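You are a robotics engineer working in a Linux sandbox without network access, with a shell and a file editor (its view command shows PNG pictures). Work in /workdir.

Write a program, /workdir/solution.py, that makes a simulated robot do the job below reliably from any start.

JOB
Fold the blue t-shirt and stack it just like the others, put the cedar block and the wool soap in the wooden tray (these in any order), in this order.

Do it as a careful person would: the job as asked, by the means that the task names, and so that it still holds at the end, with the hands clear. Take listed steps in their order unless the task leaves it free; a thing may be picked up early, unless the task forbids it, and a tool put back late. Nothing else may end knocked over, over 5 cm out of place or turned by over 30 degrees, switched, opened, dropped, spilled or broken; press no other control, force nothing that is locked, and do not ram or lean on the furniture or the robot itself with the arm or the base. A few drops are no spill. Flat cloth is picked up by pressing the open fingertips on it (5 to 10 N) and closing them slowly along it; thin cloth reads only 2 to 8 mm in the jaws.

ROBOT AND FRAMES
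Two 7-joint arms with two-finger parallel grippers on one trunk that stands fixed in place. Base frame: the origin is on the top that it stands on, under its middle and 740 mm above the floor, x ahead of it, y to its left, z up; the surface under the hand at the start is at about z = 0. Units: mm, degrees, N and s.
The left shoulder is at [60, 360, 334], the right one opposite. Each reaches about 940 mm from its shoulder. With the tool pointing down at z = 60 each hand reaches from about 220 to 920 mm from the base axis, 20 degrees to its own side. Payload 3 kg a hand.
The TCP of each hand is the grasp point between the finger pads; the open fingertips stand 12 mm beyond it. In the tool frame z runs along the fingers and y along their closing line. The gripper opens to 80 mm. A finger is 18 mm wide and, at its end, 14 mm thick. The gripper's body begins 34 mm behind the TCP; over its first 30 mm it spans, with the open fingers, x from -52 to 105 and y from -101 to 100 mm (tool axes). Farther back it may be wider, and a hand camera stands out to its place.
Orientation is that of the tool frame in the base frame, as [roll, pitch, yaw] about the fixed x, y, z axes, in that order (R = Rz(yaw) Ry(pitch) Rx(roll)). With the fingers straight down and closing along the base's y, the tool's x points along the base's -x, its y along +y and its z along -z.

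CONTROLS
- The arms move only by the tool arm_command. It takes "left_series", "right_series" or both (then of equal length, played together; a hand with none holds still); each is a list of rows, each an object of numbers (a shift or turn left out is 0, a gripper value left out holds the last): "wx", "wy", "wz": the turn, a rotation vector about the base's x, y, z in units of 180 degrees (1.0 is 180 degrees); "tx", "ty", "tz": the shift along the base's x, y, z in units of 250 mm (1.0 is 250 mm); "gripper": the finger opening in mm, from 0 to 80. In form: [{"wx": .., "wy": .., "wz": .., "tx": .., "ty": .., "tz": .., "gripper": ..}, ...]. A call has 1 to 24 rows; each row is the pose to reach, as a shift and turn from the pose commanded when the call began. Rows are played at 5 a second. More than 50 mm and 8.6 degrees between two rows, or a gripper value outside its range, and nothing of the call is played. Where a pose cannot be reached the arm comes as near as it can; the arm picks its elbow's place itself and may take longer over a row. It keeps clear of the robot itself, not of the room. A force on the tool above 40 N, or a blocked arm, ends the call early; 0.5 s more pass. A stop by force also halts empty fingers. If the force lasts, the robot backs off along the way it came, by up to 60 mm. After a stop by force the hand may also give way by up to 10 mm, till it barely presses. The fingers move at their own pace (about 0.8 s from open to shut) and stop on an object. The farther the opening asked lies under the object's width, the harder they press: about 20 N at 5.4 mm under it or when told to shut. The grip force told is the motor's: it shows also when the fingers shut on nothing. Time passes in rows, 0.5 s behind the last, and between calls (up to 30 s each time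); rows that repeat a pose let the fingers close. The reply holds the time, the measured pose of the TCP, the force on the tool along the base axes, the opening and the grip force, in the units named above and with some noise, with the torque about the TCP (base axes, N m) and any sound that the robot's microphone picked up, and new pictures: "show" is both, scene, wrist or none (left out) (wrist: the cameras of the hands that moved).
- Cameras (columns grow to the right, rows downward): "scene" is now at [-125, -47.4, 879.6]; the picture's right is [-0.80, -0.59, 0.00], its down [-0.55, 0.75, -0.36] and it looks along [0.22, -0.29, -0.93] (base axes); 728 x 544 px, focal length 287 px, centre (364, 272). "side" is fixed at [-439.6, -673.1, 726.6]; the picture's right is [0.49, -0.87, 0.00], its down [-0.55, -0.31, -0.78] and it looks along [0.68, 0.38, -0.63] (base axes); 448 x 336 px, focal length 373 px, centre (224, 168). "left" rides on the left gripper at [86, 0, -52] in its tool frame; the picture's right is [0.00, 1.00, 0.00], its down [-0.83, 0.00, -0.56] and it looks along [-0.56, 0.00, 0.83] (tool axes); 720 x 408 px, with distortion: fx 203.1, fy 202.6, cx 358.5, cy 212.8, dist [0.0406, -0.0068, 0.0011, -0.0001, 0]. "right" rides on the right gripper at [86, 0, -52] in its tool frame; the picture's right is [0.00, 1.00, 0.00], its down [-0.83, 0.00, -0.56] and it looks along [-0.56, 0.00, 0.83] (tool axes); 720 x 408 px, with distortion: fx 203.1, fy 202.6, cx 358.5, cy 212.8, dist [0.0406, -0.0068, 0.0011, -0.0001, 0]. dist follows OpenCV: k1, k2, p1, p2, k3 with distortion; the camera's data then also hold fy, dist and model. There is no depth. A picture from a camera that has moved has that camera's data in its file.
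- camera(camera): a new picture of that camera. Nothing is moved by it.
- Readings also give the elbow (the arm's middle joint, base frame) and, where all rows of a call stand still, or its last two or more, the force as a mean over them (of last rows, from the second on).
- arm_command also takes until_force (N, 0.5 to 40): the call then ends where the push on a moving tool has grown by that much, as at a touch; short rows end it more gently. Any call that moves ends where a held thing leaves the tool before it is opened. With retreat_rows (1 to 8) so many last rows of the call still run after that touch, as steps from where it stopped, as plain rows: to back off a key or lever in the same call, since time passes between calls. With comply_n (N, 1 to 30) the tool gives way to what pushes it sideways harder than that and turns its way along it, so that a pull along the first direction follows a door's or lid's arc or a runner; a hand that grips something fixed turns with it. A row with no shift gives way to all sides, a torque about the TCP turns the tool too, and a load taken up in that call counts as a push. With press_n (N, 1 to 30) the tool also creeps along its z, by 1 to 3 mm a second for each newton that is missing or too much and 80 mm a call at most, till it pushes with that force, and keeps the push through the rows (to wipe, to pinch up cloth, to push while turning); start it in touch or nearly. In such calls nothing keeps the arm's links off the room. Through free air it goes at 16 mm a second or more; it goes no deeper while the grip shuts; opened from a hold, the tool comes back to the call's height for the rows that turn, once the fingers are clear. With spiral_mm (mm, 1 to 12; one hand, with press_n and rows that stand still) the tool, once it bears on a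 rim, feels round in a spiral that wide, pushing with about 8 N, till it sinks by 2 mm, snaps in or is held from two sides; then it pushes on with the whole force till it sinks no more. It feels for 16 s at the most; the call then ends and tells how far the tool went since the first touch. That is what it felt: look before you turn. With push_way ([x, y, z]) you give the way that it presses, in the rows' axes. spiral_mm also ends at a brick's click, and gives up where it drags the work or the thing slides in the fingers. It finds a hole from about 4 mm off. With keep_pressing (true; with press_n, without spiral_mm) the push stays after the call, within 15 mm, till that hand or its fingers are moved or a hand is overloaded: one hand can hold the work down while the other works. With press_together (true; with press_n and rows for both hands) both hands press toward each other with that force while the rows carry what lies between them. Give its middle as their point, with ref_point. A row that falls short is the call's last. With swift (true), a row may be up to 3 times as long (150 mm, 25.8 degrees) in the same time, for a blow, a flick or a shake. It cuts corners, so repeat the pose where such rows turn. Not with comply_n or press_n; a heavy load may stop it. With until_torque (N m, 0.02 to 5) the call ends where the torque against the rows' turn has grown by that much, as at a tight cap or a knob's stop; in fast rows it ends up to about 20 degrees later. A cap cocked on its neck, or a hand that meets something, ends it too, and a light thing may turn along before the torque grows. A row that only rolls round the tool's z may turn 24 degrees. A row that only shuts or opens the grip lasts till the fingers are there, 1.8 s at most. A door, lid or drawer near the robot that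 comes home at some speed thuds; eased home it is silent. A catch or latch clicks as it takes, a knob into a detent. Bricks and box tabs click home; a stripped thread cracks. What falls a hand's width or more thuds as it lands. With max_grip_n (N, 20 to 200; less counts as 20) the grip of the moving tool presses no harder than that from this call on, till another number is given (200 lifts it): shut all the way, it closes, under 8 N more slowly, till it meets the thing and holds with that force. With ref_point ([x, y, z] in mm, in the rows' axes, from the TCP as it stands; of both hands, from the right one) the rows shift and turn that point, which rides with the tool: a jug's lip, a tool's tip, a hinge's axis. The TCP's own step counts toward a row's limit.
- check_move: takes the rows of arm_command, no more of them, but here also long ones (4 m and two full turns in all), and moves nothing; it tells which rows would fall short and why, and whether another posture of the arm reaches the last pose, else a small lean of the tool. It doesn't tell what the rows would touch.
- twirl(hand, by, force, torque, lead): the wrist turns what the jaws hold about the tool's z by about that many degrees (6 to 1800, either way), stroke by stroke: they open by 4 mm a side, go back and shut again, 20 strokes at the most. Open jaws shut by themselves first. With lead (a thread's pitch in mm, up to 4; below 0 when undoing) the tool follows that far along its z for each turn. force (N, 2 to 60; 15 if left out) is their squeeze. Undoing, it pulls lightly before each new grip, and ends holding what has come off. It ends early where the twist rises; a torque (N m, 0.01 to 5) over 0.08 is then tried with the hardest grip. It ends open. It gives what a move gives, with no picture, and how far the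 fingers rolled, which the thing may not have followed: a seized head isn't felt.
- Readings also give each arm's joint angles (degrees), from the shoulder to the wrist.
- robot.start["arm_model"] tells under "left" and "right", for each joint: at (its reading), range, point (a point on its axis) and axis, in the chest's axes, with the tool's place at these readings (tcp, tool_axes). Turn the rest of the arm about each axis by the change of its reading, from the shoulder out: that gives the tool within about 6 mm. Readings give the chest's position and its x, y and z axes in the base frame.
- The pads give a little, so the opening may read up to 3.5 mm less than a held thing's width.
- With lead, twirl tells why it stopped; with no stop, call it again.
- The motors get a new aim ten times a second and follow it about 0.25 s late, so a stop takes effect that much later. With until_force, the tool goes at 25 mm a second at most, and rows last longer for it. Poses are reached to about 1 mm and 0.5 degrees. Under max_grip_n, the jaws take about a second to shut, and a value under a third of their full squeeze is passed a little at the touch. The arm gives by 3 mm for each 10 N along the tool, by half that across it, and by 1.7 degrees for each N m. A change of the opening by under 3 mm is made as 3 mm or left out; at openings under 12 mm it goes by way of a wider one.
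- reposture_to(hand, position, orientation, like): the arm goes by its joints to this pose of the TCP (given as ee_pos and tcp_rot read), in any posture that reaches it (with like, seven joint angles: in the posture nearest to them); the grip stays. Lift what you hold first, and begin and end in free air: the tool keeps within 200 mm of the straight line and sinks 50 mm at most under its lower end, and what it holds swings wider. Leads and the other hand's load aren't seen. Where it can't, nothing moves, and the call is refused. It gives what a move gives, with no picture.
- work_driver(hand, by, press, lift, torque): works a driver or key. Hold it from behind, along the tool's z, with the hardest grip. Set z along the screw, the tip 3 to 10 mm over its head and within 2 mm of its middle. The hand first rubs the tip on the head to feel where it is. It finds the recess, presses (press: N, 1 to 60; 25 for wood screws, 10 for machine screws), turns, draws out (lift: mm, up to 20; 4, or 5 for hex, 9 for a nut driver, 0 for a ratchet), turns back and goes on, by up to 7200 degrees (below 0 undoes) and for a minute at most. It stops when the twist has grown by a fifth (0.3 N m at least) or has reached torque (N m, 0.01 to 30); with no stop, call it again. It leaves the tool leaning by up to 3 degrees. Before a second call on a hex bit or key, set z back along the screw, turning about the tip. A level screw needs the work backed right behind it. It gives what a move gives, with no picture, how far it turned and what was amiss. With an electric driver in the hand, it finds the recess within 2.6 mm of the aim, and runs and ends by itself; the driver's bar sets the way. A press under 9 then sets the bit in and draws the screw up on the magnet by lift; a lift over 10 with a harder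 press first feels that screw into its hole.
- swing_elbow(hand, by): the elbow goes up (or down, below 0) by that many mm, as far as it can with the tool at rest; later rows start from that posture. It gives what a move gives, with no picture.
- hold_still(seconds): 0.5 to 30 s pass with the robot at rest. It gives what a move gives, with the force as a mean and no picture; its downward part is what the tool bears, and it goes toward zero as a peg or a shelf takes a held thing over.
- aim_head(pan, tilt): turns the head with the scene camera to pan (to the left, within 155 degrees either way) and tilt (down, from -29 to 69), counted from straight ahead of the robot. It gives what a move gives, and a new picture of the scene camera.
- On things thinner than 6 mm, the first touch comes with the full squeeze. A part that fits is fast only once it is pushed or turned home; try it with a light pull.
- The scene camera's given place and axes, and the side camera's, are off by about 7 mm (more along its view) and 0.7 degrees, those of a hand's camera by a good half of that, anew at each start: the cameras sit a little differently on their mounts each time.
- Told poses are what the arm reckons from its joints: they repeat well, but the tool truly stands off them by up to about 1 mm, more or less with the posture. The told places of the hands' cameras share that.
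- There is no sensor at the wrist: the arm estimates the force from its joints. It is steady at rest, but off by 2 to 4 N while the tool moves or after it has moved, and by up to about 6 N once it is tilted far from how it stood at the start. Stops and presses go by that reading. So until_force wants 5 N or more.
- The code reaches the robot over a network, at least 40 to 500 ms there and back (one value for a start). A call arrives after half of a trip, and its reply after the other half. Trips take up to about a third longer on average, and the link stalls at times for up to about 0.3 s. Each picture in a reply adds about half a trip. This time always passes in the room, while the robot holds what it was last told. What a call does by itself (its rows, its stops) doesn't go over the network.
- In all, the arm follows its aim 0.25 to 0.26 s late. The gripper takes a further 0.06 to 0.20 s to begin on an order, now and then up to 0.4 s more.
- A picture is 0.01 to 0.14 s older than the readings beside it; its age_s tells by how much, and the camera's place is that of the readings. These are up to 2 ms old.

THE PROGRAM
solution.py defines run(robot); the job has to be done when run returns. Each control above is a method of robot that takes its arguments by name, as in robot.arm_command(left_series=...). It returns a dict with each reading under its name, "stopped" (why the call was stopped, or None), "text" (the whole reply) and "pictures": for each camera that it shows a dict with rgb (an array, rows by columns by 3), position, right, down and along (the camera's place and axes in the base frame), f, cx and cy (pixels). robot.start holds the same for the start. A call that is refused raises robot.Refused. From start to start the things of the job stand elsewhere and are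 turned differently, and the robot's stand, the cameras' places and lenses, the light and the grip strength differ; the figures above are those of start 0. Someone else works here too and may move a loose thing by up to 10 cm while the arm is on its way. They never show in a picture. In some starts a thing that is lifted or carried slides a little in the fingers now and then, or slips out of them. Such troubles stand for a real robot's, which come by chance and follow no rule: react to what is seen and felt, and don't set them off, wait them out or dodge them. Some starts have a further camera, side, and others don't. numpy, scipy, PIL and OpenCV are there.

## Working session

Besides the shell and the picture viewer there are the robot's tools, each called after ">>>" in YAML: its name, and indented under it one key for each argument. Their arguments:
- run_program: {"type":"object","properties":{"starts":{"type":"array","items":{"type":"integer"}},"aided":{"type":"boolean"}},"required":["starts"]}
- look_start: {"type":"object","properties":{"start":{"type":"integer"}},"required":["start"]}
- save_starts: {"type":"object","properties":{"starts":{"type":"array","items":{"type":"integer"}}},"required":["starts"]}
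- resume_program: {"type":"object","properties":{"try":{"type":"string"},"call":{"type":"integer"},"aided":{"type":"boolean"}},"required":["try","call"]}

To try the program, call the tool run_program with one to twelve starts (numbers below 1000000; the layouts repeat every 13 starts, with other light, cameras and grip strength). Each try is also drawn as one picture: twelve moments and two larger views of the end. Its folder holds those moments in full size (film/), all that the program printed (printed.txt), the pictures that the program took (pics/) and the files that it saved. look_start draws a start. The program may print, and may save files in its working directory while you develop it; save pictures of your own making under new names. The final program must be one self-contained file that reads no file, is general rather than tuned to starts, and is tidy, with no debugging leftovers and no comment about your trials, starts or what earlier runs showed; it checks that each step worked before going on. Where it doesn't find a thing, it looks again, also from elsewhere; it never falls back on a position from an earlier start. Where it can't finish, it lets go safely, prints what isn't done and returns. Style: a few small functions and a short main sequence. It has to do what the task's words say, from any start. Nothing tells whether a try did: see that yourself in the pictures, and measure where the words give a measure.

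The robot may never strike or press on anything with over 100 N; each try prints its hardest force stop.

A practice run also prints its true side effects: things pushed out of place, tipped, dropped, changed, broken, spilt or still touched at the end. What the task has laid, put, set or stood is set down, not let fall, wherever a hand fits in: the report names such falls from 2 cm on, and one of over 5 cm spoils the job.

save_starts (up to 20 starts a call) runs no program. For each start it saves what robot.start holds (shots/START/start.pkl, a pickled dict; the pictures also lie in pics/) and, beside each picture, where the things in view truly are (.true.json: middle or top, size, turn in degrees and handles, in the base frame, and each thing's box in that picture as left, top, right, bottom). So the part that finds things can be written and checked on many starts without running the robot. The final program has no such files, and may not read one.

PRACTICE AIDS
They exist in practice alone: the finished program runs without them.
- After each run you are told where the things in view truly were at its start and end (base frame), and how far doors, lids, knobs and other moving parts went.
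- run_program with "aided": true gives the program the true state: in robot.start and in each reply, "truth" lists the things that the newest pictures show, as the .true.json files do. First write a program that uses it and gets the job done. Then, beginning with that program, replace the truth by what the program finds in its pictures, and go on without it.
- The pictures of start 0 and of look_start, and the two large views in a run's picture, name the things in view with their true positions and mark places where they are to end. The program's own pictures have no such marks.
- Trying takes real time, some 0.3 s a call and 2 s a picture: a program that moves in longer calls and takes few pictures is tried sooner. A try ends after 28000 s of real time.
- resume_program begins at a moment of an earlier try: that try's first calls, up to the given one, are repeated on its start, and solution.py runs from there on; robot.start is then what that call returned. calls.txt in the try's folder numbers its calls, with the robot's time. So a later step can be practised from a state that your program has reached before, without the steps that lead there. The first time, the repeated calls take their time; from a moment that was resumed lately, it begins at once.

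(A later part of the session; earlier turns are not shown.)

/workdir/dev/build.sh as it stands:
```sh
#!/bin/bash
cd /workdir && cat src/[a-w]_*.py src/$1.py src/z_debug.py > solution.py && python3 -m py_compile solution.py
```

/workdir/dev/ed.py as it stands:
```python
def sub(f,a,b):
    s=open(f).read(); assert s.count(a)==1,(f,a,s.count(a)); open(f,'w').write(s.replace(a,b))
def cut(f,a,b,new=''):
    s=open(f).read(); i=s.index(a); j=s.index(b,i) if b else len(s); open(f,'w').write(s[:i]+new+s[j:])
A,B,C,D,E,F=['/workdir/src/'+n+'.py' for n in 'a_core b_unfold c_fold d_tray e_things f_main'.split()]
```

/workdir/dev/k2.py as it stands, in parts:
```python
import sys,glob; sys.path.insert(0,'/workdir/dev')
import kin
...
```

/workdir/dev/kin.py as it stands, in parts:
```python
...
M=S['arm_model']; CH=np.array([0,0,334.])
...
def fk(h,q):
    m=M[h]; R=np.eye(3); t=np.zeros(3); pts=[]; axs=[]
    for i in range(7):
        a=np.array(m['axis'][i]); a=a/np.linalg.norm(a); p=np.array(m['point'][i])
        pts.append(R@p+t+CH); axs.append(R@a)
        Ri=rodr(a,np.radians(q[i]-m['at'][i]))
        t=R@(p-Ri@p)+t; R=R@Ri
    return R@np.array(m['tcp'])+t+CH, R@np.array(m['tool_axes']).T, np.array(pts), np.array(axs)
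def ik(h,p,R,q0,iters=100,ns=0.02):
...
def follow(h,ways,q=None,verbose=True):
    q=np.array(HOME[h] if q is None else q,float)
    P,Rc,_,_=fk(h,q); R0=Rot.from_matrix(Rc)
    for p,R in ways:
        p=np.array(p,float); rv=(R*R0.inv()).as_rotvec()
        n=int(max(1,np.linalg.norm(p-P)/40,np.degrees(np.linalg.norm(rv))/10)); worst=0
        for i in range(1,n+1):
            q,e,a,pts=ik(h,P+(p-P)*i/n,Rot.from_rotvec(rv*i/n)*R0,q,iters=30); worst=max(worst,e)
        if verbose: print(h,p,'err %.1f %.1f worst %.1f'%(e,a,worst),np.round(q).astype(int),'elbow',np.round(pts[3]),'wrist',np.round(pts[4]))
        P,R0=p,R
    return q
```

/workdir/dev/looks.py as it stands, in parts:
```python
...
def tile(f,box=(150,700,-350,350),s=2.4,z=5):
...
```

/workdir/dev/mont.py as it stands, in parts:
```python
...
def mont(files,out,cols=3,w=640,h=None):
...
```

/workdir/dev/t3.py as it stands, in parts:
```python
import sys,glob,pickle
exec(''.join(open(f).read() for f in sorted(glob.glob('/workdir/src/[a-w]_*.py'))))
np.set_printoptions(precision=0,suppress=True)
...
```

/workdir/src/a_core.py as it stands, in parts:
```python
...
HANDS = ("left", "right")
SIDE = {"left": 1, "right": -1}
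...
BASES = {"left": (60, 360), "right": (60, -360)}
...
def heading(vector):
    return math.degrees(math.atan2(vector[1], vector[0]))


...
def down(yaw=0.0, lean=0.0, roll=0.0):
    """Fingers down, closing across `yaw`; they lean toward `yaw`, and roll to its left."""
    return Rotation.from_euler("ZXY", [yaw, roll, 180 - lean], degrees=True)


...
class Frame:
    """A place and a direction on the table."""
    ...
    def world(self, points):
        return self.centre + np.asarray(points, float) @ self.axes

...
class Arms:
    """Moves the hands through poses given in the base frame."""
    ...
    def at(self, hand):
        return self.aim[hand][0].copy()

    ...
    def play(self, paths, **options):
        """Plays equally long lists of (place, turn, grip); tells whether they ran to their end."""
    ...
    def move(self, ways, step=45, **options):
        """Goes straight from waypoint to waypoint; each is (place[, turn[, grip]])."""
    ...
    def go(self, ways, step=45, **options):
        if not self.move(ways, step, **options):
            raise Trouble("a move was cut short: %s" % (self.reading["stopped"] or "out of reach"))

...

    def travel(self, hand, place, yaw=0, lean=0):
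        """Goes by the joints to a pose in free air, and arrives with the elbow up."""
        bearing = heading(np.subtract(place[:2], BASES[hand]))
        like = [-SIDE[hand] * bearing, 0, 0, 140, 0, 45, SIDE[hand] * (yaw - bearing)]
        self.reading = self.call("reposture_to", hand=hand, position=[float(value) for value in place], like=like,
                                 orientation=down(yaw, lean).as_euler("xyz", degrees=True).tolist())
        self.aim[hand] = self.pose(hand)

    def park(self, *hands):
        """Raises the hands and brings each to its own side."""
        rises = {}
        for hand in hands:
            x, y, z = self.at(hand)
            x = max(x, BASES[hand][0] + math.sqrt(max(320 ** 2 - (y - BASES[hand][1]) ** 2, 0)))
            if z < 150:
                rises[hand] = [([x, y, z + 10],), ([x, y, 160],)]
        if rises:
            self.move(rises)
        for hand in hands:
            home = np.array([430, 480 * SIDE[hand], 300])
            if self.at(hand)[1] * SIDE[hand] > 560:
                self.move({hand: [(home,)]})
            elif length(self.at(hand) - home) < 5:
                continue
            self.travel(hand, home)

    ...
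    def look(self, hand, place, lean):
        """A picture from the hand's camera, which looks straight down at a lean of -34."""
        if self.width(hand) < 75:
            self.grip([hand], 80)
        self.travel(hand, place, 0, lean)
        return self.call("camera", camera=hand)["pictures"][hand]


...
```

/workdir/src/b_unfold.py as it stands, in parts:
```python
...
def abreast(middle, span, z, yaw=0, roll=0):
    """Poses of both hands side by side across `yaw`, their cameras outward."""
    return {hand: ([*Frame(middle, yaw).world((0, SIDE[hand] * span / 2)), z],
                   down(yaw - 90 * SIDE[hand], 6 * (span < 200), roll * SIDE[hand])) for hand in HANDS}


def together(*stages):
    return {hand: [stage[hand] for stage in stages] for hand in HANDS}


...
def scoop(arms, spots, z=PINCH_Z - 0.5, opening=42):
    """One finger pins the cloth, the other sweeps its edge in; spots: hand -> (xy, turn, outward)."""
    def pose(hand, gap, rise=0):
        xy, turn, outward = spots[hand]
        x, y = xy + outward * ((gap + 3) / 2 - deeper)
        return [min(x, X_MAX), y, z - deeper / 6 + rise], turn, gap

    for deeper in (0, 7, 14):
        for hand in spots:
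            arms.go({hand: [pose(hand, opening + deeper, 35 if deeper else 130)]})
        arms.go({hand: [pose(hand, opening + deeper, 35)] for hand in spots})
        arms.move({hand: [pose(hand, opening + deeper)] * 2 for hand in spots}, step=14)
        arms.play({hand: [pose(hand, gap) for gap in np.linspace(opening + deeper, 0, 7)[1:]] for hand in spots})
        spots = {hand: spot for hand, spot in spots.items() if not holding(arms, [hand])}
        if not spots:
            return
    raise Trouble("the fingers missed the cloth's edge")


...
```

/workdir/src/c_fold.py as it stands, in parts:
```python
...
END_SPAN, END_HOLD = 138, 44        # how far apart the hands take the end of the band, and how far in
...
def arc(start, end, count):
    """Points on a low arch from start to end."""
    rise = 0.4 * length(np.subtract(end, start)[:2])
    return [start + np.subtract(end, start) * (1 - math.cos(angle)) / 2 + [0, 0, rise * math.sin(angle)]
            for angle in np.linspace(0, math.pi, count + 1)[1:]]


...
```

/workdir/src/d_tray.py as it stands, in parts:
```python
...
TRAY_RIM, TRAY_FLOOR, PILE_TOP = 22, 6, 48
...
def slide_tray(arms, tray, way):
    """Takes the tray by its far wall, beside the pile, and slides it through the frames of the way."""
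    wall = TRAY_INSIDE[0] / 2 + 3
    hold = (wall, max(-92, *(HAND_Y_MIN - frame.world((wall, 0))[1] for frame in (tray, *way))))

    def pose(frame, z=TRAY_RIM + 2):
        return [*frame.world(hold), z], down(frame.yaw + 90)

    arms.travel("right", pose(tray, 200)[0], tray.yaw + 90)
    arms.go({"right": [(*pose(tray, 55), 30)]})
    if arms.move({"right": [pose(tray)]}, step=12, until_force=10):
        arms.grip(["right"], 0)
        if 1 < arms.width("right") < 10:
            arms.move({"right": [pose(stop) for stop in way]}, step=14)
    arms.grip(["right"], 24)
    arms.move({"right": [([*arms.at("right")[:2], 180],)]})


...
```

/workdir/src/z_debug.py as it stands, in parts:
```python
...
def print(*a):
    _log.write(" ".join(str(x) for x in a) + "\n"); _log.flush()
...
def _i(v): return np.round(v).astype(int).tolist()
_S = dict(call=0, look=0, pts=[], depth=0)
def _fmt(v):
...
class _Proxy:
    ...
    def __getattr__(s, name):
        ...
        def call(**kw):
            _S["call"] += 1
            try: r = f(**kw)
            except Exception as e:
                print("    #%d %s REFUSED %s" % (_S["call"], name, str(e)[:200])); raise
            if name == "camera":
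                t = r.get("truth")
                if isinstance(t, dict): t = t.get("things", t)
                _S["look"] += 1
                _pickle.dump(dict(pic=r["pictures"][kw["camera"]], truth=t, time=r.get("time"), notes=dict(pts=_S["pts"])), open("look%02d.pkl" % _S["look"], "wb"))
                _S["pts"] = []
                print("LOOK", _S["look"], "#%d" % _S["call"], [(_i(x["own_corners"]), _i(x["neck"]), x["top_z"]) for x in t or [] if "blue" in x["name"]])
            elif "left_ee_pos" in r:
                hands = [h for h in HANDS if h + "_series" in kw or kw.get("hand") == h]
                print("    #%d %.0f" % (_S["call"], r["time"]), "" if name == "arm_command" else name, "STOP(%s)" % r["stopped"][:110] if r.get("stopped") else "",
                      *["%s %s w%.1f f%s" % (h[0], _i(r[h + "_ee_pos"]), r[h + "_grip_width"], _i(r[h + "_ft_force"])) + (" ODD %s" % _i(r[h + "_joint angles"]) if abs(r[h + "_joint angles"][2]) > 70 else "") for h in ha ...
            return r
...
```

```bash
cd /workdir && for s in 64 65 66 67 68 69; do echo $s: $(grep -B4 "is_blue" runs/024_start$s/log.txt | grep ^LOOK | cut -d' ' -f2) / $(grep -B4 "^> draw_onto" runs/024_start$s/log.txt | grep ^LOOK | cut -d' ' -f2); done; grep -A22 "^> draw_onto" runs/024_start64/log.txt | grep -E "#" | cut -c1-200 | head -50
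```

```text
64: 37 57 76 / 36 56 75
65: 45 / 44
66: 22 66 / 21 65
67: 22 49 / 21 48
68: 22 / 21
69: 21 / 20
    #392 888   l [443, 73, 148] w46.0 f[1, 1, 2]
    #393 891   r [452, -65, 148] w46.0 f[0, 0, -1]
    #394 894   l [444, 72, 53] w46.0 f[0, 1, 1] r [452, -64, 53] w46.0 f[-1, 0, 0]
    #395 895   l [445, 72, 21] w45.9 f[0, 0, 9] r [452, -63, 21] w45.8 f[-2, -2, 9]
    #396 897   l [467, 73, 21] w7.6 f[-2, 0, 8] r [475, -62, 22] w8.4 f[-4, 0, 10]
    #397 904   l [197, 74, 80] w7.0 f[1, -1, 2] ODD [-35, 23, 77, 167, -41, 16, -6] r [199, -64, 80] w7.5 f[1, 0, 1]
    #398 905   l [189, 74, 74] w7.0 f[2, 0, 1] ODD [-29, 20, 74, 168, -35, 12, -9] r [191, -64, 75] w7.5 f[1, -1, 2]
    #399 907   l [158, 73, 108] w37.0 f[0, 0, 1] ODD [-52, 23, 102, 172, -33, 18, -5] r [160, -64, 108] w37.5 f[-1, -2, -2]
    #400 909   l [204, 73, 160] w37.0 f[1, 0, 1] ODD [-68, 36, 112, 168, -36, 36, -8] r [181, -64, 160] w37.5 f[-1, -2, -1]
    #401 913 reposture_to  l [431, 480, 300] w37.0 f[1, 0, 1]
    #402 915 reposture_to  r [430, -480, 300] w37.5 f[0, 0, 0]
    #403 916   r [429, -480, 300] w79.8 f[0, -1, -1]
    #404 920 reposture_to  r [324, -30, 330] w79.8 f[-1, -2, 1]
LOOK 37 #405 [([[340, 17, 62], [324, -27, 53], [240, -50, 57], [254, 10, 58]], [366, 10, 57], 82.0)]
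    #406 928 reposture_to  r [430, -480, 300] w79.8 f[2, -1, 1]
    #617 1437   l [458, 82, 148] w46.0 f[1, 0, 1]
    #618 1441   r [450, -57, 148] w45.6 f[0, -1, -1]
    #619 1443   l [458, 82, 54] w46.0 f[0, 0, 1] r [450, -56, 53] w45.6 f[0, -1, 0]
    #620 1445   l [458, 82, 21] w46.0 f[0, 0, 7] r [450, -56, 20] w45.4 f[0, -1, 7]
    #621 1447   l [481, 79, 21] w8.1 f[-1, 0, 8] r [473, -57, 21] w7.9 f[-4, 0, 8]
    #622 1453   l [205, 77, 81] w7.2 f[1, 1, 2] ODD [-36, 21, 79, 168, -36, 15, -11] r [207, -60, 81] w7.3 f[0, -2, 1]
    #623 1454   l [195, 77, 75] w7.2 f[2, 1, 2] ODD [-31, 20, 74, 169, -35, 12, -10] r [199, -61, 75] w7.5 f[2, -2, 1]
    #624 1456   l [166, 77, 108] w37.2 f[1, 0, 1] ODD [-54, 24, 102, 173, -34, 18, -7] r [168, -61, 108] w37.5 f[0, 0, -1]
    #625 1457   l [208, 76, 160] w37.2 f[0, -1, 1] ODD [-69, 36, 112, 168, -36, 36, -9] r [174, -61, 160] w37.5 f[-1, 0, 1]
    #626 1462 reposture_to  l [430, 480, 301] w37.2 f[0, 1, 2]
    #627 1464 reposture_to  r [429, -480, 300] w37.5 f[0, 0, 0]
    #628 1466   r [430, -480, 300] w79.6 f[0, -1, 1]
    #629 1469 reposture_to  r [328, -28, 330] w79.6 f[0, -2, 0]
LOOK 57 #630 [([[335, 31, 58], [338, -33, 70], [238, -21, 53], [232, 68, 57]], [370, 33, 55], 88.0)]
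    #631 1477 reposture_to  r [430, -480, 300] w79.6 f[1, 0, 1]
    #826 1961   l [453, 76, 148] w46.0 f[1, 0, 2]
    #827 1965   r [452, -62, 148] w46.0 f[0, -1, 1]
    #828 1967   l [453, 76, 53] w46.0 f[0, 1, 1] r [452, -62, 53] w46.0 f[0, 0, 1]
    #829 1968   l [454, 76, 22] w45.8 f[-1, 1, 12] r [452, -61, 21] w45.9 f[0, -1, 8]
    #830 1970   l [476, 75, 22] w6.3 f[-2, 1, 10] r [474, -61, 21] w8.7 f[-2, -2, 8]
    #831 1977   l [199, 74, 80] w6.1 f[2, -1, 1] ODD [-35, 22, 77, 167, -38, 15, -8] r [202, -64, 80] w8.2 f[1, -1, 2]
    #832 1978   l [191, 73, 75] w6.1 f[2, 0, 4] ODD [-30, 21, 74, 168, -39, 13, -7] r [193, -64, 75] w8.2 f[1, -1, 1]
    #833 1980   l [161, 73, 108] w35.9 f[0, 1, 0] ODD [-52, 24, 101, 172, -34, 18, -5] r [163, -65, 108] w37.9 f[0, 0, -1]
    #834 1981   l [203, 73, 160] w35.9 f[1, 0, 1] ODD [-67, 36, 112, 168, -36, 36, -7] r [183, -64, 160] w37.9 f[0, -1, -1]
    #835 1985 reposture_to  l [430, 479, 300] w35.9 f[0, 1, 1]
    #836 1987 reposture_to  r [430, -480, 300] w37.9 f[0, -2, -1]
    #837 1988   r [430, -480, 300] w80.0 f[0, -2, -1]
    #838 1992 reposture_to  r [328, -31, 330] w80.0 f[1, -3, 0]
LOOK 76 #839 [([[300, 25, 65], [339, -12, 51], [257, -80, 52], [211, 54, 57]], [371, 22, 54], 87.0)]
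    #840 1999 reposture_to  r [430, -480, 300] w80.0 f[1, 0, 2]
```

```bash
cd /workdir && python3 - <<'E'
import sys,glob; sys.path.insert(0,'dev')
from looks import *
ims=[]
for s,k in ((64,37),(64,57),(64,76),(66,22),(67,22)):
    ims.append(tile('runs/024_start%d/look%02d.pkl'%(s,k-1),(400,700,-150,150),1.0,20))
for s,k in ((64,37),(64,57),(64,76),(66,22),(67,22)):
    ims.append(tile('runs/024_start%d/look%02d.pkl'%(s,k),(130,430,-140,160),1.0,68))
for s,k in ((64,37),(64,57),(64,76),(66,22),(67,22)):
    ims.append(tile('runs/024_start%d/look%02d.pkl'%(s,k-2),(130,430,-140,160),1.0,44))
mont(ims,'pics/t.png',5,300,300)
E
```

```text
(no output)
```

View /workdir/pics/t.png

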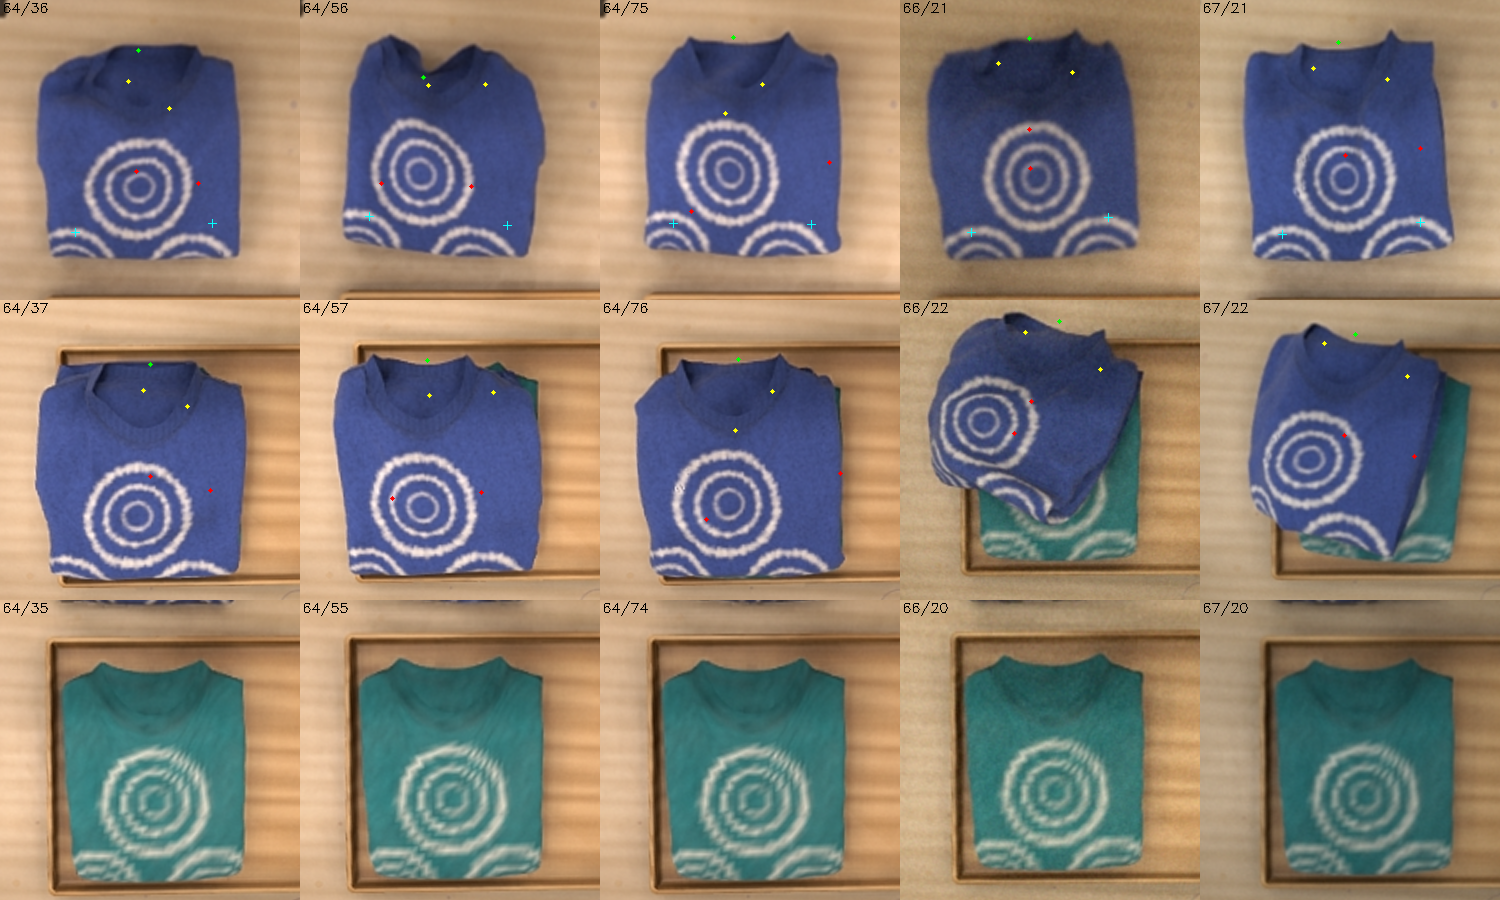

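```bash
cd /workdir && cat > dev/k3.py <<'E'
import sys,glob; sys.path.insert(0,'/workdir/dev')
import kin
exec(''.join(open(f).read() for f in sorted(glob.glob('/workdir/src/[a-w]_*.py'))))
np.set_printoptions(precision=0,suppress=True,linewidth=200)
print(kin.M['left']['range'],kin.M['right']['range'])
for h,q in (('left',[-29,20,74,168,-35,12,-9]),('left',[-50,75,76,162,-89,61,18]),('left',[-38,46,74,162,-74,34,16]),('right',[34,3,35,165,46,16,-66]),('left',[-28,-24,102,162,77,26,-89]),('right',[122,-40,-79,164,-65,40,14]),('left',[-104,-49,119,102,56,61,-99]),('right',[48,23,1,155,-48,-4,13])):
    P,R,pts,_=kin.fk(h,q); print(h,q,P,'elbow',pts[3],'wrist',pts[4],'w7',pts[6])
for h in HANDS:
  for name,st in (('end',abreast((189,5),138,74,0,-12)),('off',abreast((158,5),138,108,0,-12)),('take',abreast((235,5),138,15,0)),('above',abreast((235,5),138,145,0)),('far',abreast((620,5),138,36,0))):
    p,R=st[h]; b=heading(np.subtract(p[:2],BASES[h])); 
    q,e,a,pts=kin.ik(h,np.array(p),R,[-SIDE[h]*b,0,0,140,0,45,SIDE[h]*(-90*SIDE[h]-b)],200)
    print(h,name,q,'err %.1f'%e,'elbow',pts[3],'wrist',pts[4])
E
python3 dev/k3.py
```

```text
[[-164.0, 164.0], [-99.0, 99.0], [-164.0, 164.0], [6.0, 174.0], [-164.0, 164.0], [-33.0, 179.0], [-209.0, 119.0]] [[-164.0, 164.0], [-99.0, 99.0], [-164.0, 164.0], [6.0, 174.0], [-164.0, 164.0], [-33.0, 179.0], [-209.0, 119.0]]
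left [-29, 20, 74, 168, -35, 12, -9] [193.  70.  76.] elbow [212. 353. 623.] wrist [216. 179. 271.] w7 [212.  81. 173.]
left [-50, 75, 76, 162, -89, 61, 18] [197.  74.  77.] elbow [321. 546. 397.] wrist [264. 181. 263.] w7 [217.  86. 174.]
left [-38, 46, 74, 162, -74, 34, 16] [190.  65.  74.] elbow [300. 447. 537.] wrist [254. 171. 262.] w7 [210.  76. 171.]
right [34, 3, 35, 165, 46, 16, -66] [189. -59.  75.] elbow [ 103. -274.  646.] wrist [ 152. -117.  289.] w7 [209. -69. 172.]
left [-28, -24, 102, 162, 77, 26, -89] [236.  73.  83.] elbow [-29. 221. 616.] wrist [150.  98. 289.] w7 [237.  83. 182.]
right [122, -40, -79, 164, -65, 40, 14] [237. -65. 146.] elbow [ 230. -479.  586.] wrist [ 252. -171.  344.] w7 [235. -75. 245.]
left [-104, -49, 119, 102, 56, 61, -99] [645.  72. 161.] elbow [194. 121. 511.] wrist [558.  82. 368.] w7 [645.  82. 260.]
right [48, 23, 1, 155, -48, -4, 13] [245. -29.  14.] elbow [ 192. -211.  593.] wrist [ 253. -137.  212.] w7 [244. -39. 114.]
left end [ 68.   1.   1. 166.  52.  17. -71.] err 0.0 elbow [ 92. 275. 648.] wrist [150. 125. 290.]
left off [ 64. -10.  10. 171.  44.  22. -58.] err 0.0 elbow [ 60. 329. 659.] wrist [127. 142. 320.]
left take [ 40.  21.  23. 164.  28. -11. -57.] err 0.0 elbow [182. 217. 601.] wrist [161. 143. 216.]
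left above [ 55. -15.   5. 171.  13.  19. -42.] err 0.0 elbow [ 52. 358. 661.] wrist [176. 160. 344.]
left far [ 25.  39.   1. 110.   9.  29. -72.] err 0.0 elbow [298. 245. 526.] wrist [536. 123. 239.]
right end [ 69.   2.   1. 165.  51.  17. -69.] err 0.0 elbow [  94. -270.  646.] wrist [ 151. -117.  289.]
right off [ 65.  -8.   8. 170.  43.  21. -57.] err 0.0 elbow [  64. -322.  658.] wrist [ 128. -134.  320.]
right take [ 43.  21.  21. 163.  29. -10. -57.] err 0.0 elbow [ 177. -212.  600.] wrist [ 161. -133.  216.]
right above [ 56. -14.   5. 169.  12.  19. -41.] err 0.0 elbow [  58. -351.  661.] wrist [ 178. -152.  344.]
right far [ 26.  40.   1. 109.   9.  29. -71.] err 0.0 elbow [ 298. -241.  524.] wrist [ 537. -114.  239.]
```

```bash
cd /workdir && python3 - <<'E'
exec(open('dev/ed.py').read())
sub(A,'''    def travel(self, hand, place, yaw=0, lean=0):
        """Goes by the joints to a pose in free air, and arrives with the elbow up."""
        bearing = heading(np.subtract(place[:2], BASES[hand]))
        like''','''    def travel(self, hand, place, turn):
        """Goes by the joints to a pose in free air, and arrives with the elbow up."""
        bearing, yaw = heading(np.subtract(place[:2], BASES[hand])), heading(turn.apply([-1, 0, 0]))
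        like''')
sub(A,'orientation=down(yaw, lean).as_euler','orientation=turn.as_euler')
sub(A,'self.travel(hand, home)','self.travel(hand, home, down())')
sub(A,'self.travel(hand, place, 0, lean)','self.travel(hand, place, down(0, lean))')
sub(D,'arms.travel("right", pose(tray, 200)[0], tray.yaw + 90)','arms.travel("right", *pose(tray, 200))')
Z='src/z_debug.py'
sub(Z,'''+ (" ODD %s" % _i(r[h + "_joint angles"]) if abs(r[h + "_joint angles"][2]) > 70 else "") for h in hands])''','''+ (" ODD %s" % _i(r[h + "_joint angles"]) if abs(r[h + "_joint angles"][2]) > 70 else " q%s" % _i(r[h + "_joint angles"])).replace(", ", ",") for h in hands])
                if r["time"] > _LIMIT: raise SystemError("time cap")''')
sub(Z,'_S = dict(call=0','_LIMIT = globals().get("LIMIT", 1e9)\n_S = dict(call=0')
E
cat > src/x_kin.py <<'E'

TRACED = ""
def run(robot):
    arms = Arms(robot)
    arms.park("right", "left")
    def rows(*stages, step=45):
        for s in stages:
            if not arms.move(together(s), step=step): print("FAILED")
    for x, y, yaw in ((232, 5, -1.5), (225, 30, -6), (235, -20, 6)):
        print("== half", x, y, yaw)
        f = Frame((x, y), yaw)
        for hand, pose in abreast((x, y), 138, 145, yaw).items():
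            arms.travel(hand, *pose)
        rows(abreast((x, y), 138, 55, yaw), abreast((x, y), 138, 34, yaw), abreast(f.world((22, 0)), 138, 34, yaw))
        pts = arc(np.array([22., 0, 34]), [400, 0, 46], 18)
        for k in range(0, 18, 3):
            st = [abreast(f.world(p[:2]), 138, p[2], yaw) for p in pts[k:k + 3]]
            if not arms.play({h: [(*s[h], None) for s in st] for h in HANDS}): print("FAILED")
        arms.park("right", "left")
    for x, y, yaw in ((267, 7, 5), (250, -20, -5)):
        print("== draw", x, y, yaw)
        pile = Frame((x, y), 0)
        for hand, pose in abreast((450, y), 138, 148, yaw).items():
            arms.travel(hand, *pose)
        rows(abreast((450, y), 138, 34, yaw), abreast((460, y), 138, 75, yaw))
        rows(*[abreast(pile.world((u, 0)), END_SPAN, PILE_TOP + z, pile.yaw, roll)
              for u, z, roll in ((120, 60, 0), (70, 60, -2), (20, 60, -5), (-43, 45, -12), (-69, 26, -12), (-99, 26, -12), (-99, 60, -12))], step=15)
        arms.park("left", "right")
E
dev/build.sh x_kin
```

```text
(no output)
```

>>> resume_program:
  try: "020_start61"
  call: 109

```text
start 61: the program ran to its end; ended at 425 s after 70 calls; force stops 0; side effects: none; picture: runs/025_start61/film.png
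truly, at the start (base frame, mm): blue tie-dyed t-shirt middle [172.0, -134.0, 32.0], its own corners (two of the hem, then the upper outer ends) [[251.0, -129.0, 1.0], [179.0, -139.0, 1.0], [123.0, -36.0, 1.0], [227.0, -211.0, 1.0]], the middle of its top edge [88.0, -112.0, 5.0], 21% lying open; cedar block middle [289.0, -445.0, 10.0], turned -101.0 degrees; market tray top [107.0, -632.0, 6.0], turned -90.0 degrees; wool soap middle [377.0, -483.0, 10.0], turned -63.0 degrees; folded teal t-shirt middle [103.0, -596.0, 37.0], turned -90.0 degrees; folded purple t-shirt middle [111.0, -595.0, 16.0], turned -91.0 degrees
truly, at the end (base frame, mm): blue tie-dyed t-shirt middle [425.0, 5.0, 8.0], its own corners (two of the hem, then the upper outer ends) [[635.0, 17.0, 7.0], [623.0, -44.0, 7.0], [307.0, 42.0, 29.0], [336.0, -33.0, 14.0]], the middle of its top edge [227.0, 12.0, 2.0], 52% lying open; cedar block middle [289.0, -445.0, 10.0], turned -101.0 degrees; market tray top [107.0, -632.0, 6.0], turned -90.0 degrees; wool soap middle [377.0, -483.0, 10.0], turned -63.0 degrees; folded teal t-shirt middle [103.0, -596.0, 37.0], turned -90.0 degrees; folded purple t-shirt middle [111.0, -595.0, 16.0], turned -91.0 degrees
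```

```bash
cd /workdir; sed -e 's/ w[0-9.]* f\[[-0-9, ]*\]//g' runs/025_start61/log.txt | cut -c1-200
```

```text
== half 232 5 -1.5
    #1 287 reposture_to  l [234, 74, 145] q[36,-16,28,170,29,22,-54]
    #2 290 reposture_to  r [230, -64, 145] q[39,-15,26,169,27,21,-48]
    #3 291   l [234, 74, 55] q[36,10,26,168,20,-2,-51] r [231, -64, 55] q[42,10,18,167,8,-2,-37]
    #4 292   l [234, 74, 34] q[39,16,22,167,19,-7,-51] r [230, -64, 34] q[46,15,14,166,8,-6,-37]
    #5 293   l [255, 74, 34] q[37,16,20,165,18,-5,-53] r [253, -65, 33] q[43,16,13,164,6,-5,-39]
    #6 295   l [281, 74, 110] q[28,-3,27,165,23,13,-58] r [277, -66, 111] q[27,-2,29,165,19,13,-51]
    #7 296   l [350, 71, 168] q[23,-8,22,156,17,27,-61] r [347, -68, 168] q[22,-8,24,157,16,27,-56]
    #8 298   l [444, 69, 191] q[18,0,18,143,9,34,-63] r [440, -69, 191] q[17,0,20,143,8,34,-58]
    #9 300   l [539, 66, 174] q[20,14,11,127,5,37,-65] r [535, -72, 174] q[14,14,16,128,2,36,-60]
    #10 302   l [608, 64, 120] q[19,29,9,113,2,36,-67] r [604, -74, 121] q[14,28,13,115,-2,35,-62]
    #11 304   l [634, 64, 46] q[19,40,8,106,1,31,-68] r [630, -75, 46] q[15,40,11,108,-4,30,-62]
    #12 305   l [633, 64, 160] q[17,28,10,108,2,42,-67] r [630, -75, 160] q[12,27,14,110,-2,41,-62]
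    #13 308 reposture_to  r [430, -480, 301] q[-16,-26,-1,150,-1,56,-17]
    #14 311 reposture_to  l [430, 480, 300] q[-17,-26,-1,150,0,56,-18]
== half 225 30 -6
    #15 314 reposture_to  l [232, 98, 145] q[37,-20,26,173,32,23,-63]
    #16 316 reposture_to  r [218, -39, 145] q[41,-12,27,167,22,20,-37]
    #17 318   l [232, 98, 56] q[38,8,28,168,47,-1,-78] r [218, -38, 56] q[48,11,12,165,-8,-1,-16]
    #18 319   l [232, 99, 34] q[32,16,34,167,50,-8,-82] r [218, -38, 34] q[54,16,6,164,-8,-6,-16]
    #19 320   l [254, 96, 34] q[35,16,26,164,47,-5,-83] r [240, -40, 34] q[49,17,7,162,-10,-4,-18]
    #20 322   l [280, 95, 111] q[46,-5,6,168,19,14,-62] r [265, -43, 110] q[20,-1,38,163,15,12,-39]
    #21 324   l [348, 87, 168] q[40,-9,3,158,11,28,-62] r [333, -50, 167] q[18,-8,33,156,17,26,-49]
    #22 325   l [442, 77, 192] q[36,0,0,143,9,35,-68] r [428, -60, 191] q[12,-1,27,144,9,33,-53]
    #23 327   l [537, 66, 174] q[32,14,-2,126,9,38,-72] r [522, -70, 174] q[9,12,23,131,0,34,-54]
    #24 328   l [605, 60, 120] q[29,28,-1,113,10,37,-76] r [590, -77, 121] q[9,27,18,119,-5,33,-54]
    #25 330   l [631, 57, 46] q[28,40,0,106,10,32,-77] r [615, -79, 46] q[11,38,15,112,-9,28,-54]
    #26 332   l [630, 56, 160] q[29,28,-2,107,9,44,-75] r [616, -80, 160] q[7,25,19,114,-4,39,-56]
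    #27 335 reposture_to  r [430, -481, 299] q[-18,-26,0,150,0,56,-18]
    #28 337 reposture_to  l [430, 480, 300] q[-17,-26,-1,150,0,56,-18]
== half 235 -20 6
    #29 340 reposture_to  l [228, 48, 145] q[40,-13,26,167,21,20,-38]
    #30 343 reposture_to  r [242, -89, 145] q[36,-17,26,171,29,22,-62]
    #31 344   l [228, 48, 56] q[46,11,15,166,4,-2,-28] r [243, -88, 55] q[35,9,28,167,37,-1,-71]
    #32 345   l [228, 48, 35] q[49,16,11,164,3,-6,-28] r [242, -88, 34] q[33,16,29,166,36,-6,-72]
    #33 346   l [250, 52, 35] q[45,16,12,163,2,-4,-30] r [264, -86, 34] q[34,16,24,164,35,-4,-73]
    #34 348   l [275, 54, 110] q[26,-1,31,164,17,12,-44] r [290, -84, 110] q[40,-3,13,165,21,14,-64]
    #35 349   l [344, 61, 169] q[22,-8,26,156,16,27,-51] r [358, -77, 167] q[34,-7,9,156,13,28,-64]
    #36 352   l [438, 71, 192] q[16,-1,21,144,9,33,-55] r [452, -66, 192] q[30,2,6,140,9,35,-67]
    #37 353   l [532, 81, 174] q[13,13,17,130,3,35,-57] r [545, -57, 173] q[27,16,4,124,8,39,-71]
    #38 354   l [601, 87, 121] q[15,26,11,118,1,34,-60] r [614, -49, 121] q[25,30,4,110,7,38,-73]
    #39 356   l [626, 90, 47] q[11,39,14,111,-6,28,-57] r [639, -47, 46] q[26,42,2,102,8,34,-75]
    #40 358   l [626, 90, 160] q[8,26,17,113,-3,40,-58] r [640, -47, 160] q[25,30,2,104,7,45,-73]
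    #41 361 reposture_to  r [430, -480, 300] q[-17,-26,-1,150,-1,55,-18]
    #42 364 reposture_to  l [429, 480, 300] q[-19,-26,1,150,0,56,-18]
== draw 267 7 5
    #43 367 reposture_to  l [444, 76, 148] q[53,6,-16,144,14,27,-60]
    #44 369 reposture_to  r [456, -61, 148] q[35,8,2,140,10,29,-67]
    #45 371   l [444, 76, 34] q[31,24,6,142,13,10,-61] r [456, -62, 34] q[32,26,5,138,14,13,-72]
    #46 372   l [454, 76, 75] q[31,18,5,142,11,16,-60] r [466, -62, 75] q[32,20,4,138,12,19,-70]
    #47 374   l [387, 76, 107] q[33,7,8,153,12,17,-60] r [387, -62, 108] q[37,8,6,151,14,17,-60]
    #48 376   l [337, 76, 108] q[34,2,12,158,17,17,-60] r [337, -63, 108] q[39,4,9,157,18,17,-58]
    #49 378   l [286, 76, 108] q[37,-2,15,163,25,19,-61] r [287, -63, 107] q[41,0,13,161,25,18,-59]
    #50 380   l [224, 76, 93] q[42,-2,19,165,40,22,-66] r [223, -62, 92] q[45,0,17,164,40,22,-66]
    #51 384   l [198, 76, 74] ODD [152,-15,-102,170,-10,10,-29] r [197, -63, 74] q[48,3,20,164,49,17,-69]
    #52 385   l [168, 77, 74] ODD [153,-14,-98,172,-9,8,-25] r [167, -63, 74] q[50,2,24,166,55,15,-69]
    #53 387   l [168, 77, 108] q[121,-19,-69,173,-18,17,-18] r [168, -63, 107] q[49,-8,24,168,47,23,-61]
    #54 388   l [208, 76, 160] q[106,-30,-59,169,-23,33,-18] r [177, -63, 160] q[46,-21,22,169,39,35,-55]
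    #55 393 reposture_to  l [430, 480, 300] q[-17,-26,-1,150,0,56,-18]
    #56 396 reposture_to  r [430, -481, 299] q[-16,-26,-2,150,-1,56,-17]
== draw 250 -20 -5
    #57 399 reposture_to  l [456, 50, 148] q[36,9,1,139,10,29,-66]
    #58 402 reposture_to  r [444, -89, 148] q[52,5,-17,146,13,27,-62]
    #59 404   l [457, 48, 35] q[21,28,14,136,-5,14,-56] r [444, -89, 34] q[44,24,-5,142,32,12,-77]
    #60 406   l [466, 48, 74] q[18,22,17,137,-3,19,-58] r [453, -89, 75] q[48,18,-11,142,26,18,-72]
    #61 408   l [370, 48, 108] q[21,8,23,152,4,17,-50] r [370, -89, 108] q[53,4,-10,156,19,16,-64]
    #62 410   l [320, 48, 108] q[22,4,28,157,11,16,-51] r [319, -89, 108] q[55,0,-8,162,20,16,-61]
    #63 411   l [270, 48, 108] q[24,0,33,161,24,18,-56] r [270, -89, 108] q[58,-4,-4,167,24,17,-59]
    #64 413   l [207, 48, 93] q[29,0,37,163,40,21,-62] r [206, -89, 93] q[65,-4,-2,169,42,20,-66]
    #65 415   l [181, 48, 74] q[16,6,54,165,40,14,-59] r [181, -89, 74] q[69,0,1,169,55,16,-72]
    #66 416   l [151, 48, 75] q[18,4,58,166,47,13,-60] r [150, -89, 74] q[72,-1,5,171,61,15,-72]
    #67 418   l [152, 48, 108] q[19,-11,59,166,56,27,-64] r [151, -89, 108] q[57,-12,18,174,50,23,-61]
    #68 420   l [151, 48, 160] q[25,-27,52,166,55,44,-61] r [230, -89, 160] q[44,-19,12,168,30,36,-59]
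    #69 422 reposture_to  l [430, 481, 300] q[-18,-26,-1,150,0,56,-18]
    #70 425 reposture_to  r [430, -480, 300] q[-17,-26,-1,150,-1,56,-17]
```

```bash
cd /workdir && cat > src/x_kin.py <<'E'

TRACED = ""
def ab(middle, span, z, yaw, roll, lean):
    return {hand: ([*Frame(middle, yaw).world((0, SIDE[hand] * span / 2)), z],
                   down(yaw - 90 * SIDE[hand], lean, roll * SIDE[hand])) for hand in HANDS}
def run(robot):
    arms = Arms(robot)
    arms.park("right", "left")
    for hands, x, y, span, lean in ((["left"], 267, 7, 138, 6), (HANDS, 255, 7, 138, 0), (HANDS, 255, 7, 138, 3), (HANDS, 255, -10, 138, 3), (HANDS, 255, -10, 138, 6), (HANDS, 255, -30, 138, 6), (HANDS, 255, -30, 138, 3)):
        print("== draw", hands, x, y, span, lean)
        pile = Frame((x, y), 0)
        try:
            for hand in hands:
                arms.travel(hand, *ab((420, y), span, 110, 0, 0, lean)[hand])
        except Trouble as e:
            continue
        for u, z, roll in ((20, 60, -5), (-43, 45, -12), (-69, 26, -12), (-99, 26, -12), (-99, 60, -12), (-40, 110, -12)):
            s = ab(pile.world((u, 0)), span, PILE_TOP + z, pile.yaw, roll, lean)
            if not arms.move({h: [s[h]] for h in hands}, step=25): print("FAILED")
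        arms.park("left", "right")
E
dev/build.sh x_kin
```

```text
(no output)
```

>>> resume_program:
  try: "020_start61"
  call: 109

```text
start 61: the program ran to its end; ended at 328 s after 28 calls; force stops 0; side effects: none; picture: runs/026_start61/film.png
truly, at the start (base frame, mm): blue tie-dyed t-shirt middle [172.0, -134.0, 32.0], its own corners (two of the hem, then the upper outer ends) [[251.0, -129.0, 1.0], [179.0, -139.0, 1.0], [123.0, -36.0, 1.0], [227.0, -211.0, 1.0]], the middle of its top edge [88.0, -112.0, 5.0], 21% lying open; cedar block middle [289.0, -445.0, 10.0], turned -101.0 degrees; market tray top [107.0, -632.0, 6.0], turned -90.0 degrees; wool soap middle [377.0, -483.0, 10.0], turned -63.0 degrees; folded teal t-shirt middle [103.0, -596.0, 37.0], turned -90.0 degrees; folded purple t-shirt middle [111.0, -595.0, 16.0], turned -91.0 degrees
truly, at the end (base frame, mm): blue tie-dyed t-shirt middle [425.0, 5.0, 8.0], its own corners (two of the hem, then the upper outer ends) [[635.0, 17.0, 7.0], [623.0, -44.0, 7.0], [306.0, 42.0, 29.0], [336.0, -33.0, 14.0]], the middle of its top edge [227.0, 12.0, 2.0], 52% lying open; cedar block middle [289.0, -445.0, 10.0], turned -101.0 degrees; market tray top [107.0, -632.0, 6.0], turned -90.0 degrees; wool soap middle [377.0, -483.0, 10.0], turned -63.0 degrees; folded teal t-shirt middle [103.0, -596.0, 37.0], turned -90.0 degrees; folded purple t-shirt middle [111.0, -595.0, 16.0], turned -91.0 degrees
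```

```bash
cd /workdir; sed -e 's/ w[0-9.]* f\[[-0-9, ]*\]//g' runs/026_start61/log.txt | grep -v "480, 30\|, 300\]"| cut -c1-200
```

```text
== draw ['left'] 267 7 138 6
    #1 288 reposture_to  l [420, 76, 110] q[57,10,-17,147,21,21,-69]
    #2 290   l [287, 76, 108] q[62,-2,-9,163,25,18,-61]
    #3 291   l [224, 76, 93] q[66,-2,-5,166,40,21,-66]
    #4 292   l [198, 77, 74] q[69,2,-2,166,51,17,-72]
    #5 294   l [169, 76, 74] q[72,0,2,168,57,16,-71]
    #6 295   l [168, 76, 108] q[69,-9,2,171,41,21,-58]
    #7 296   l [227, 77, 158] q[61,-17,-5,167,22,33,-52]
== draw ('left', 'right') 255 7 138 0
    #9 302 reposture_to  l [420, 75, 110] q[19,10,18,145,-8,25,-46]
    #10 304 reposture_to  r [420, -62, 110] q[21,11,18,144,-9,26,-44]
    #11 306   l [275, 77, 108] q[25,-2,29,162,13,23,-49] r [275, -62, 108] q[26,0,29,160,11,24,-46]
    #12 308   l [212, 77, 92] q[30,-2,32,165,28,25,-54] r [212, -63, 93] q[30,-1,32,163,27,25,-52]
    #13 309   l [186, 76, 74] q[32,1,34,166,31,20,-53] r [186, -62, 74] q[32,3,35,165,29,20,-51]
    #14 310   l [156, 77, 73] q[36,0,38,168,38,19,-53] r [157, -62, 74] q[35,2,38,166,35,18,-50]
    #15 311   l [156, 77, 108] q[37,-11,37,169,40,29,-53] r [156, -62, 108] q[36,-9,38,167,38,28,-51]
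    #16 313   l [216, 77, 158] q[30,-18,31,164,30,42,-55] r [216, -62, 158] q[30,-16,32,162,30,41,-54]
== draw ('left', 'right') 255 7 138 3
    #19 321 reposture_to  l [420, 75, 110] q[58,10,-19,146,14,23,-63]
    #20 reposture_to REFUSED it found no way there; nothing moved
== draw ('left', 'right') 255 -10 138 3
    #21 323 reposture_to  l [420, 59, 110] q[59,12,-18,144,14,23,-62]
    #22 reposture_to REFUSED it found no way there; nothing moved
== draw ('left', 'right') 255 -10 138 6
    #23 324 reposture_to  l [420, 59, 110] q[56,11,-15,145,20,21,-67]
    #24 reposture_to REFUSED it found no way there; nothing moved
== draw ('left', 'right') 255 -30 138 6
    #25 326 reposture_to  l [420, 39, 110] q[60,13,-17,143,21,22,-66]
    #26 reposture_to REFUSED it found no way there; nothing moved
== draw ('left', 'right') 255 -30 138 3
    #27 328 reposture_to  l [420, 39, 110] q[62,13,-19,142,16,25,-61]
    #28 reposture_to REFUSED it found no way there; nothing moved
```

```bash
cd /workdir && python3 - <<'E'
exec(open('dev/ed.py').read())
sub(A,'''and arrives with the elbow up."""''','''and arrives with the elbow up and away from the other arm."""''')
sub(A,'''        like = [-SIDE[hand] * bearing, 0, 0, 140, 0, 45, SIDE[hand] * (yaw - bearing)]''','''        swing = np.interp(SIDE[hand] * place[1], (120, 300), (28, 0))
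        like = [-SIDE[hand] * bearing - swing, 0, swing, 140, 0, 45, SIDE[hand] * (yaw - bearing)]''')
sub(A,'down(yaw - 90 * SIDE[hand], 6 * (span < 200), roll * SIDE[hand])','down(yaw - 90 * SIDE[hand], 0, roll * SIDE[hand])')
sub(A,'''    for deeper in (0, 7, 14):
        for hand in spots:
            arms.go({hand: [pose(hand, opening + deeper, 35 if deeper else 130)]})
        arms.go({hand: [pose(hand, opening + deeper, 35)] for hand in spots})
''','''    for deeper in (0, 7, 14):
        for hand in () if deeper else spots:
            arms.travel(hand, *pose(hand, opening, 120)[:2])
        arms.go({hand: [pose(hand, opening + deeper, 35)] * 2 for hand in spots})
''')
E
cat > src/x_kin.py <<'E'

TRACED = ""
def run(robot):
    arms = Arms(robot)
    arms.park("right", "left")
    def rows(*stages, step=45):
        for s in stages:
            if not arms.move(together(s), step=step): print("FAILED")
    def trav(s):
        for hand, pose in s.items(): arms.travel(hand, *pose)
    for x, y, yaw in ((225, 40, -7), (225, -40, 7), (225, 40, 6), (225, -40, -6)):
      with contextlib.suppress(Trouble):
        print("== half", x, y, yaw)
        f = Frame((x, y), yaw)
        trav(abreast((x, y), 138, 135, yaw))
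        rows(abreast((x, y), 138, 34, yaw))
        for h in HANDS:
            arms.move({h: [(arms.at(h) + [28, 0, 0],)]}); arms.move({h: [(arms.at(h) - [28, 0, 0],)]})
        pts = arc(np.array([22., 0, 34]), [400, 0, 46], 18)
        for k in range(0, 18, 9):
            st = [abreast(f.world(p[:2]), 138, p[2], yaw) for p in pts[k:k + 9]]
            if not arms.play({h: [(*s[h], None) for s in st] for h in HANDS}): print("FAILED")
      arms.park("right", "left")
    for x, y, yaw in ((250, 12, 7), (250, -12, -7)):
      with contextlib.suppress(Trouble):
        print("== draw", x, y, yaw)
        pile = Frame((x, y), 0)
        trav(abreast((450, y), 138, 138, yaw))
        rows(abreast((450, y), 138, 34, yaw))
        arms.go(together(abreast((460, y), 138, 75, yaw), *[abreast(pile.world((u, 0)), END_SPAN, PILE_TOP + z, pile.yaw, roll)
              for u, z, roll in ((120, 60, 0), (20, 60, -5), (-43, 45, -12), (-69, 26, -12))]), step=15)
        rows(abreast(pile.world((-99, 0)), END_SPAN, PILE_TOP + 26, 0, -12), abreast(pile.world((-99, 0)), END_SPAN, PILE_TOP + 60, 0, -12))
      arms.park("left", "right")
    for near, y in (("left", -40), ("right", 40), ("right", 90)):
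      with contextlib.suppress(Trouble):
        print("== side", near, y)
        far, s = HANDS[near == "left"], SIDE[near]
        trav({near: ([340, y + s * 230, 135], down()), far: ([630, y + s * 160, 135], down())})
        rows({near: ([340, y + s * 210, 40], down()), far: ([630, y + s * 140, 40], down())})
        paths = {near: arc(arms.at(near), [340, y - s * 25, 45], 14), far: arc(arms.at(far), [630, y + s * 47, 45], 14)}
        if not arms.play({h: [(p, down(), None) for p in ps] for h, ps in paths.items()}): print("FAILED")
        arms.move({h: [(arms.at(h) + [0, -30 * s, 20],)] for h in HANDS})
      arms.park(far, near)
E
dev/build.sh x_kin
```

```text
Traceback (most recent call last):
  File "<stdin>", line 5, in <module>
  File "<string>", line 2, in sub
AssertionError: ('/workdir/src/a_core.py', 'down(yaw - 90 * SIDE[hand], 6 * (span < 200), roll * SIDE[hand])', 0)
```

>>> resume_program:
  try: "020_start61"
  call: 109

```text
start 61: the program ran to its end; ended at 498 s after 92 calls; force stops 0; side effects: none; picture: runs/027_start61/film.png
truly, at the start (base frame, mm): blue tie-dyed t-shirt middle [172.0, -134.0, 32.0], its own corners (two of the hem, then the upper outer ends) [[251.0, -129.0, 1.0], [179.0, -139.0, 1.0], [123.0, -36.0, 1.0], [227.0, -211.0, 1.0]], the middle of its top edge [88.0, -112.0, 5.0], 21% lying open; cedar block middle [289.0, -445.0, 10.0], turned -101.0 degrees; market tray top [107.0, -632.0, 6.0], turned -90.0 degrees; wool soap middle [377.0, -483.0, 10.0], turned -63.0 degrees; folded teal t-shirt middle [103.0, -596.0, 37.0], turned -90.0 degrees; folded purple t-shirt middle [111.0, -595.0, 16.0], turned -91.0 degrees
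truly, at the end (base frame, mm): blue tie-dyed t-shirt middle [425.0, 5.0, 8.0], its own corners (two of the hem, then the upper outer ends) [[635.0, 17.0, 7.0], [623.0, -44.0, 7.0], [309.0, 44.0, 29.0], [336.0, -33.0, 14.0]], the middle of its top edge [227.0, 12.0, 2.0], 52% lying open; cedar block middle [289.0, -445.0, 10.0], turned -101.0 degrees; market tray top [107.0, -632.0, 6.0], turned -90.0 degrees; wool soap middle [377.0, -483.0, 10.0], turned -63.0 degrees; folded teal t-shirt middle [103.0, -596.0, 37.0], turned -90.0 degrees; folded purple t-shirt middle [111.0, -595.0, 16.0], turned -91.0 degrees
```

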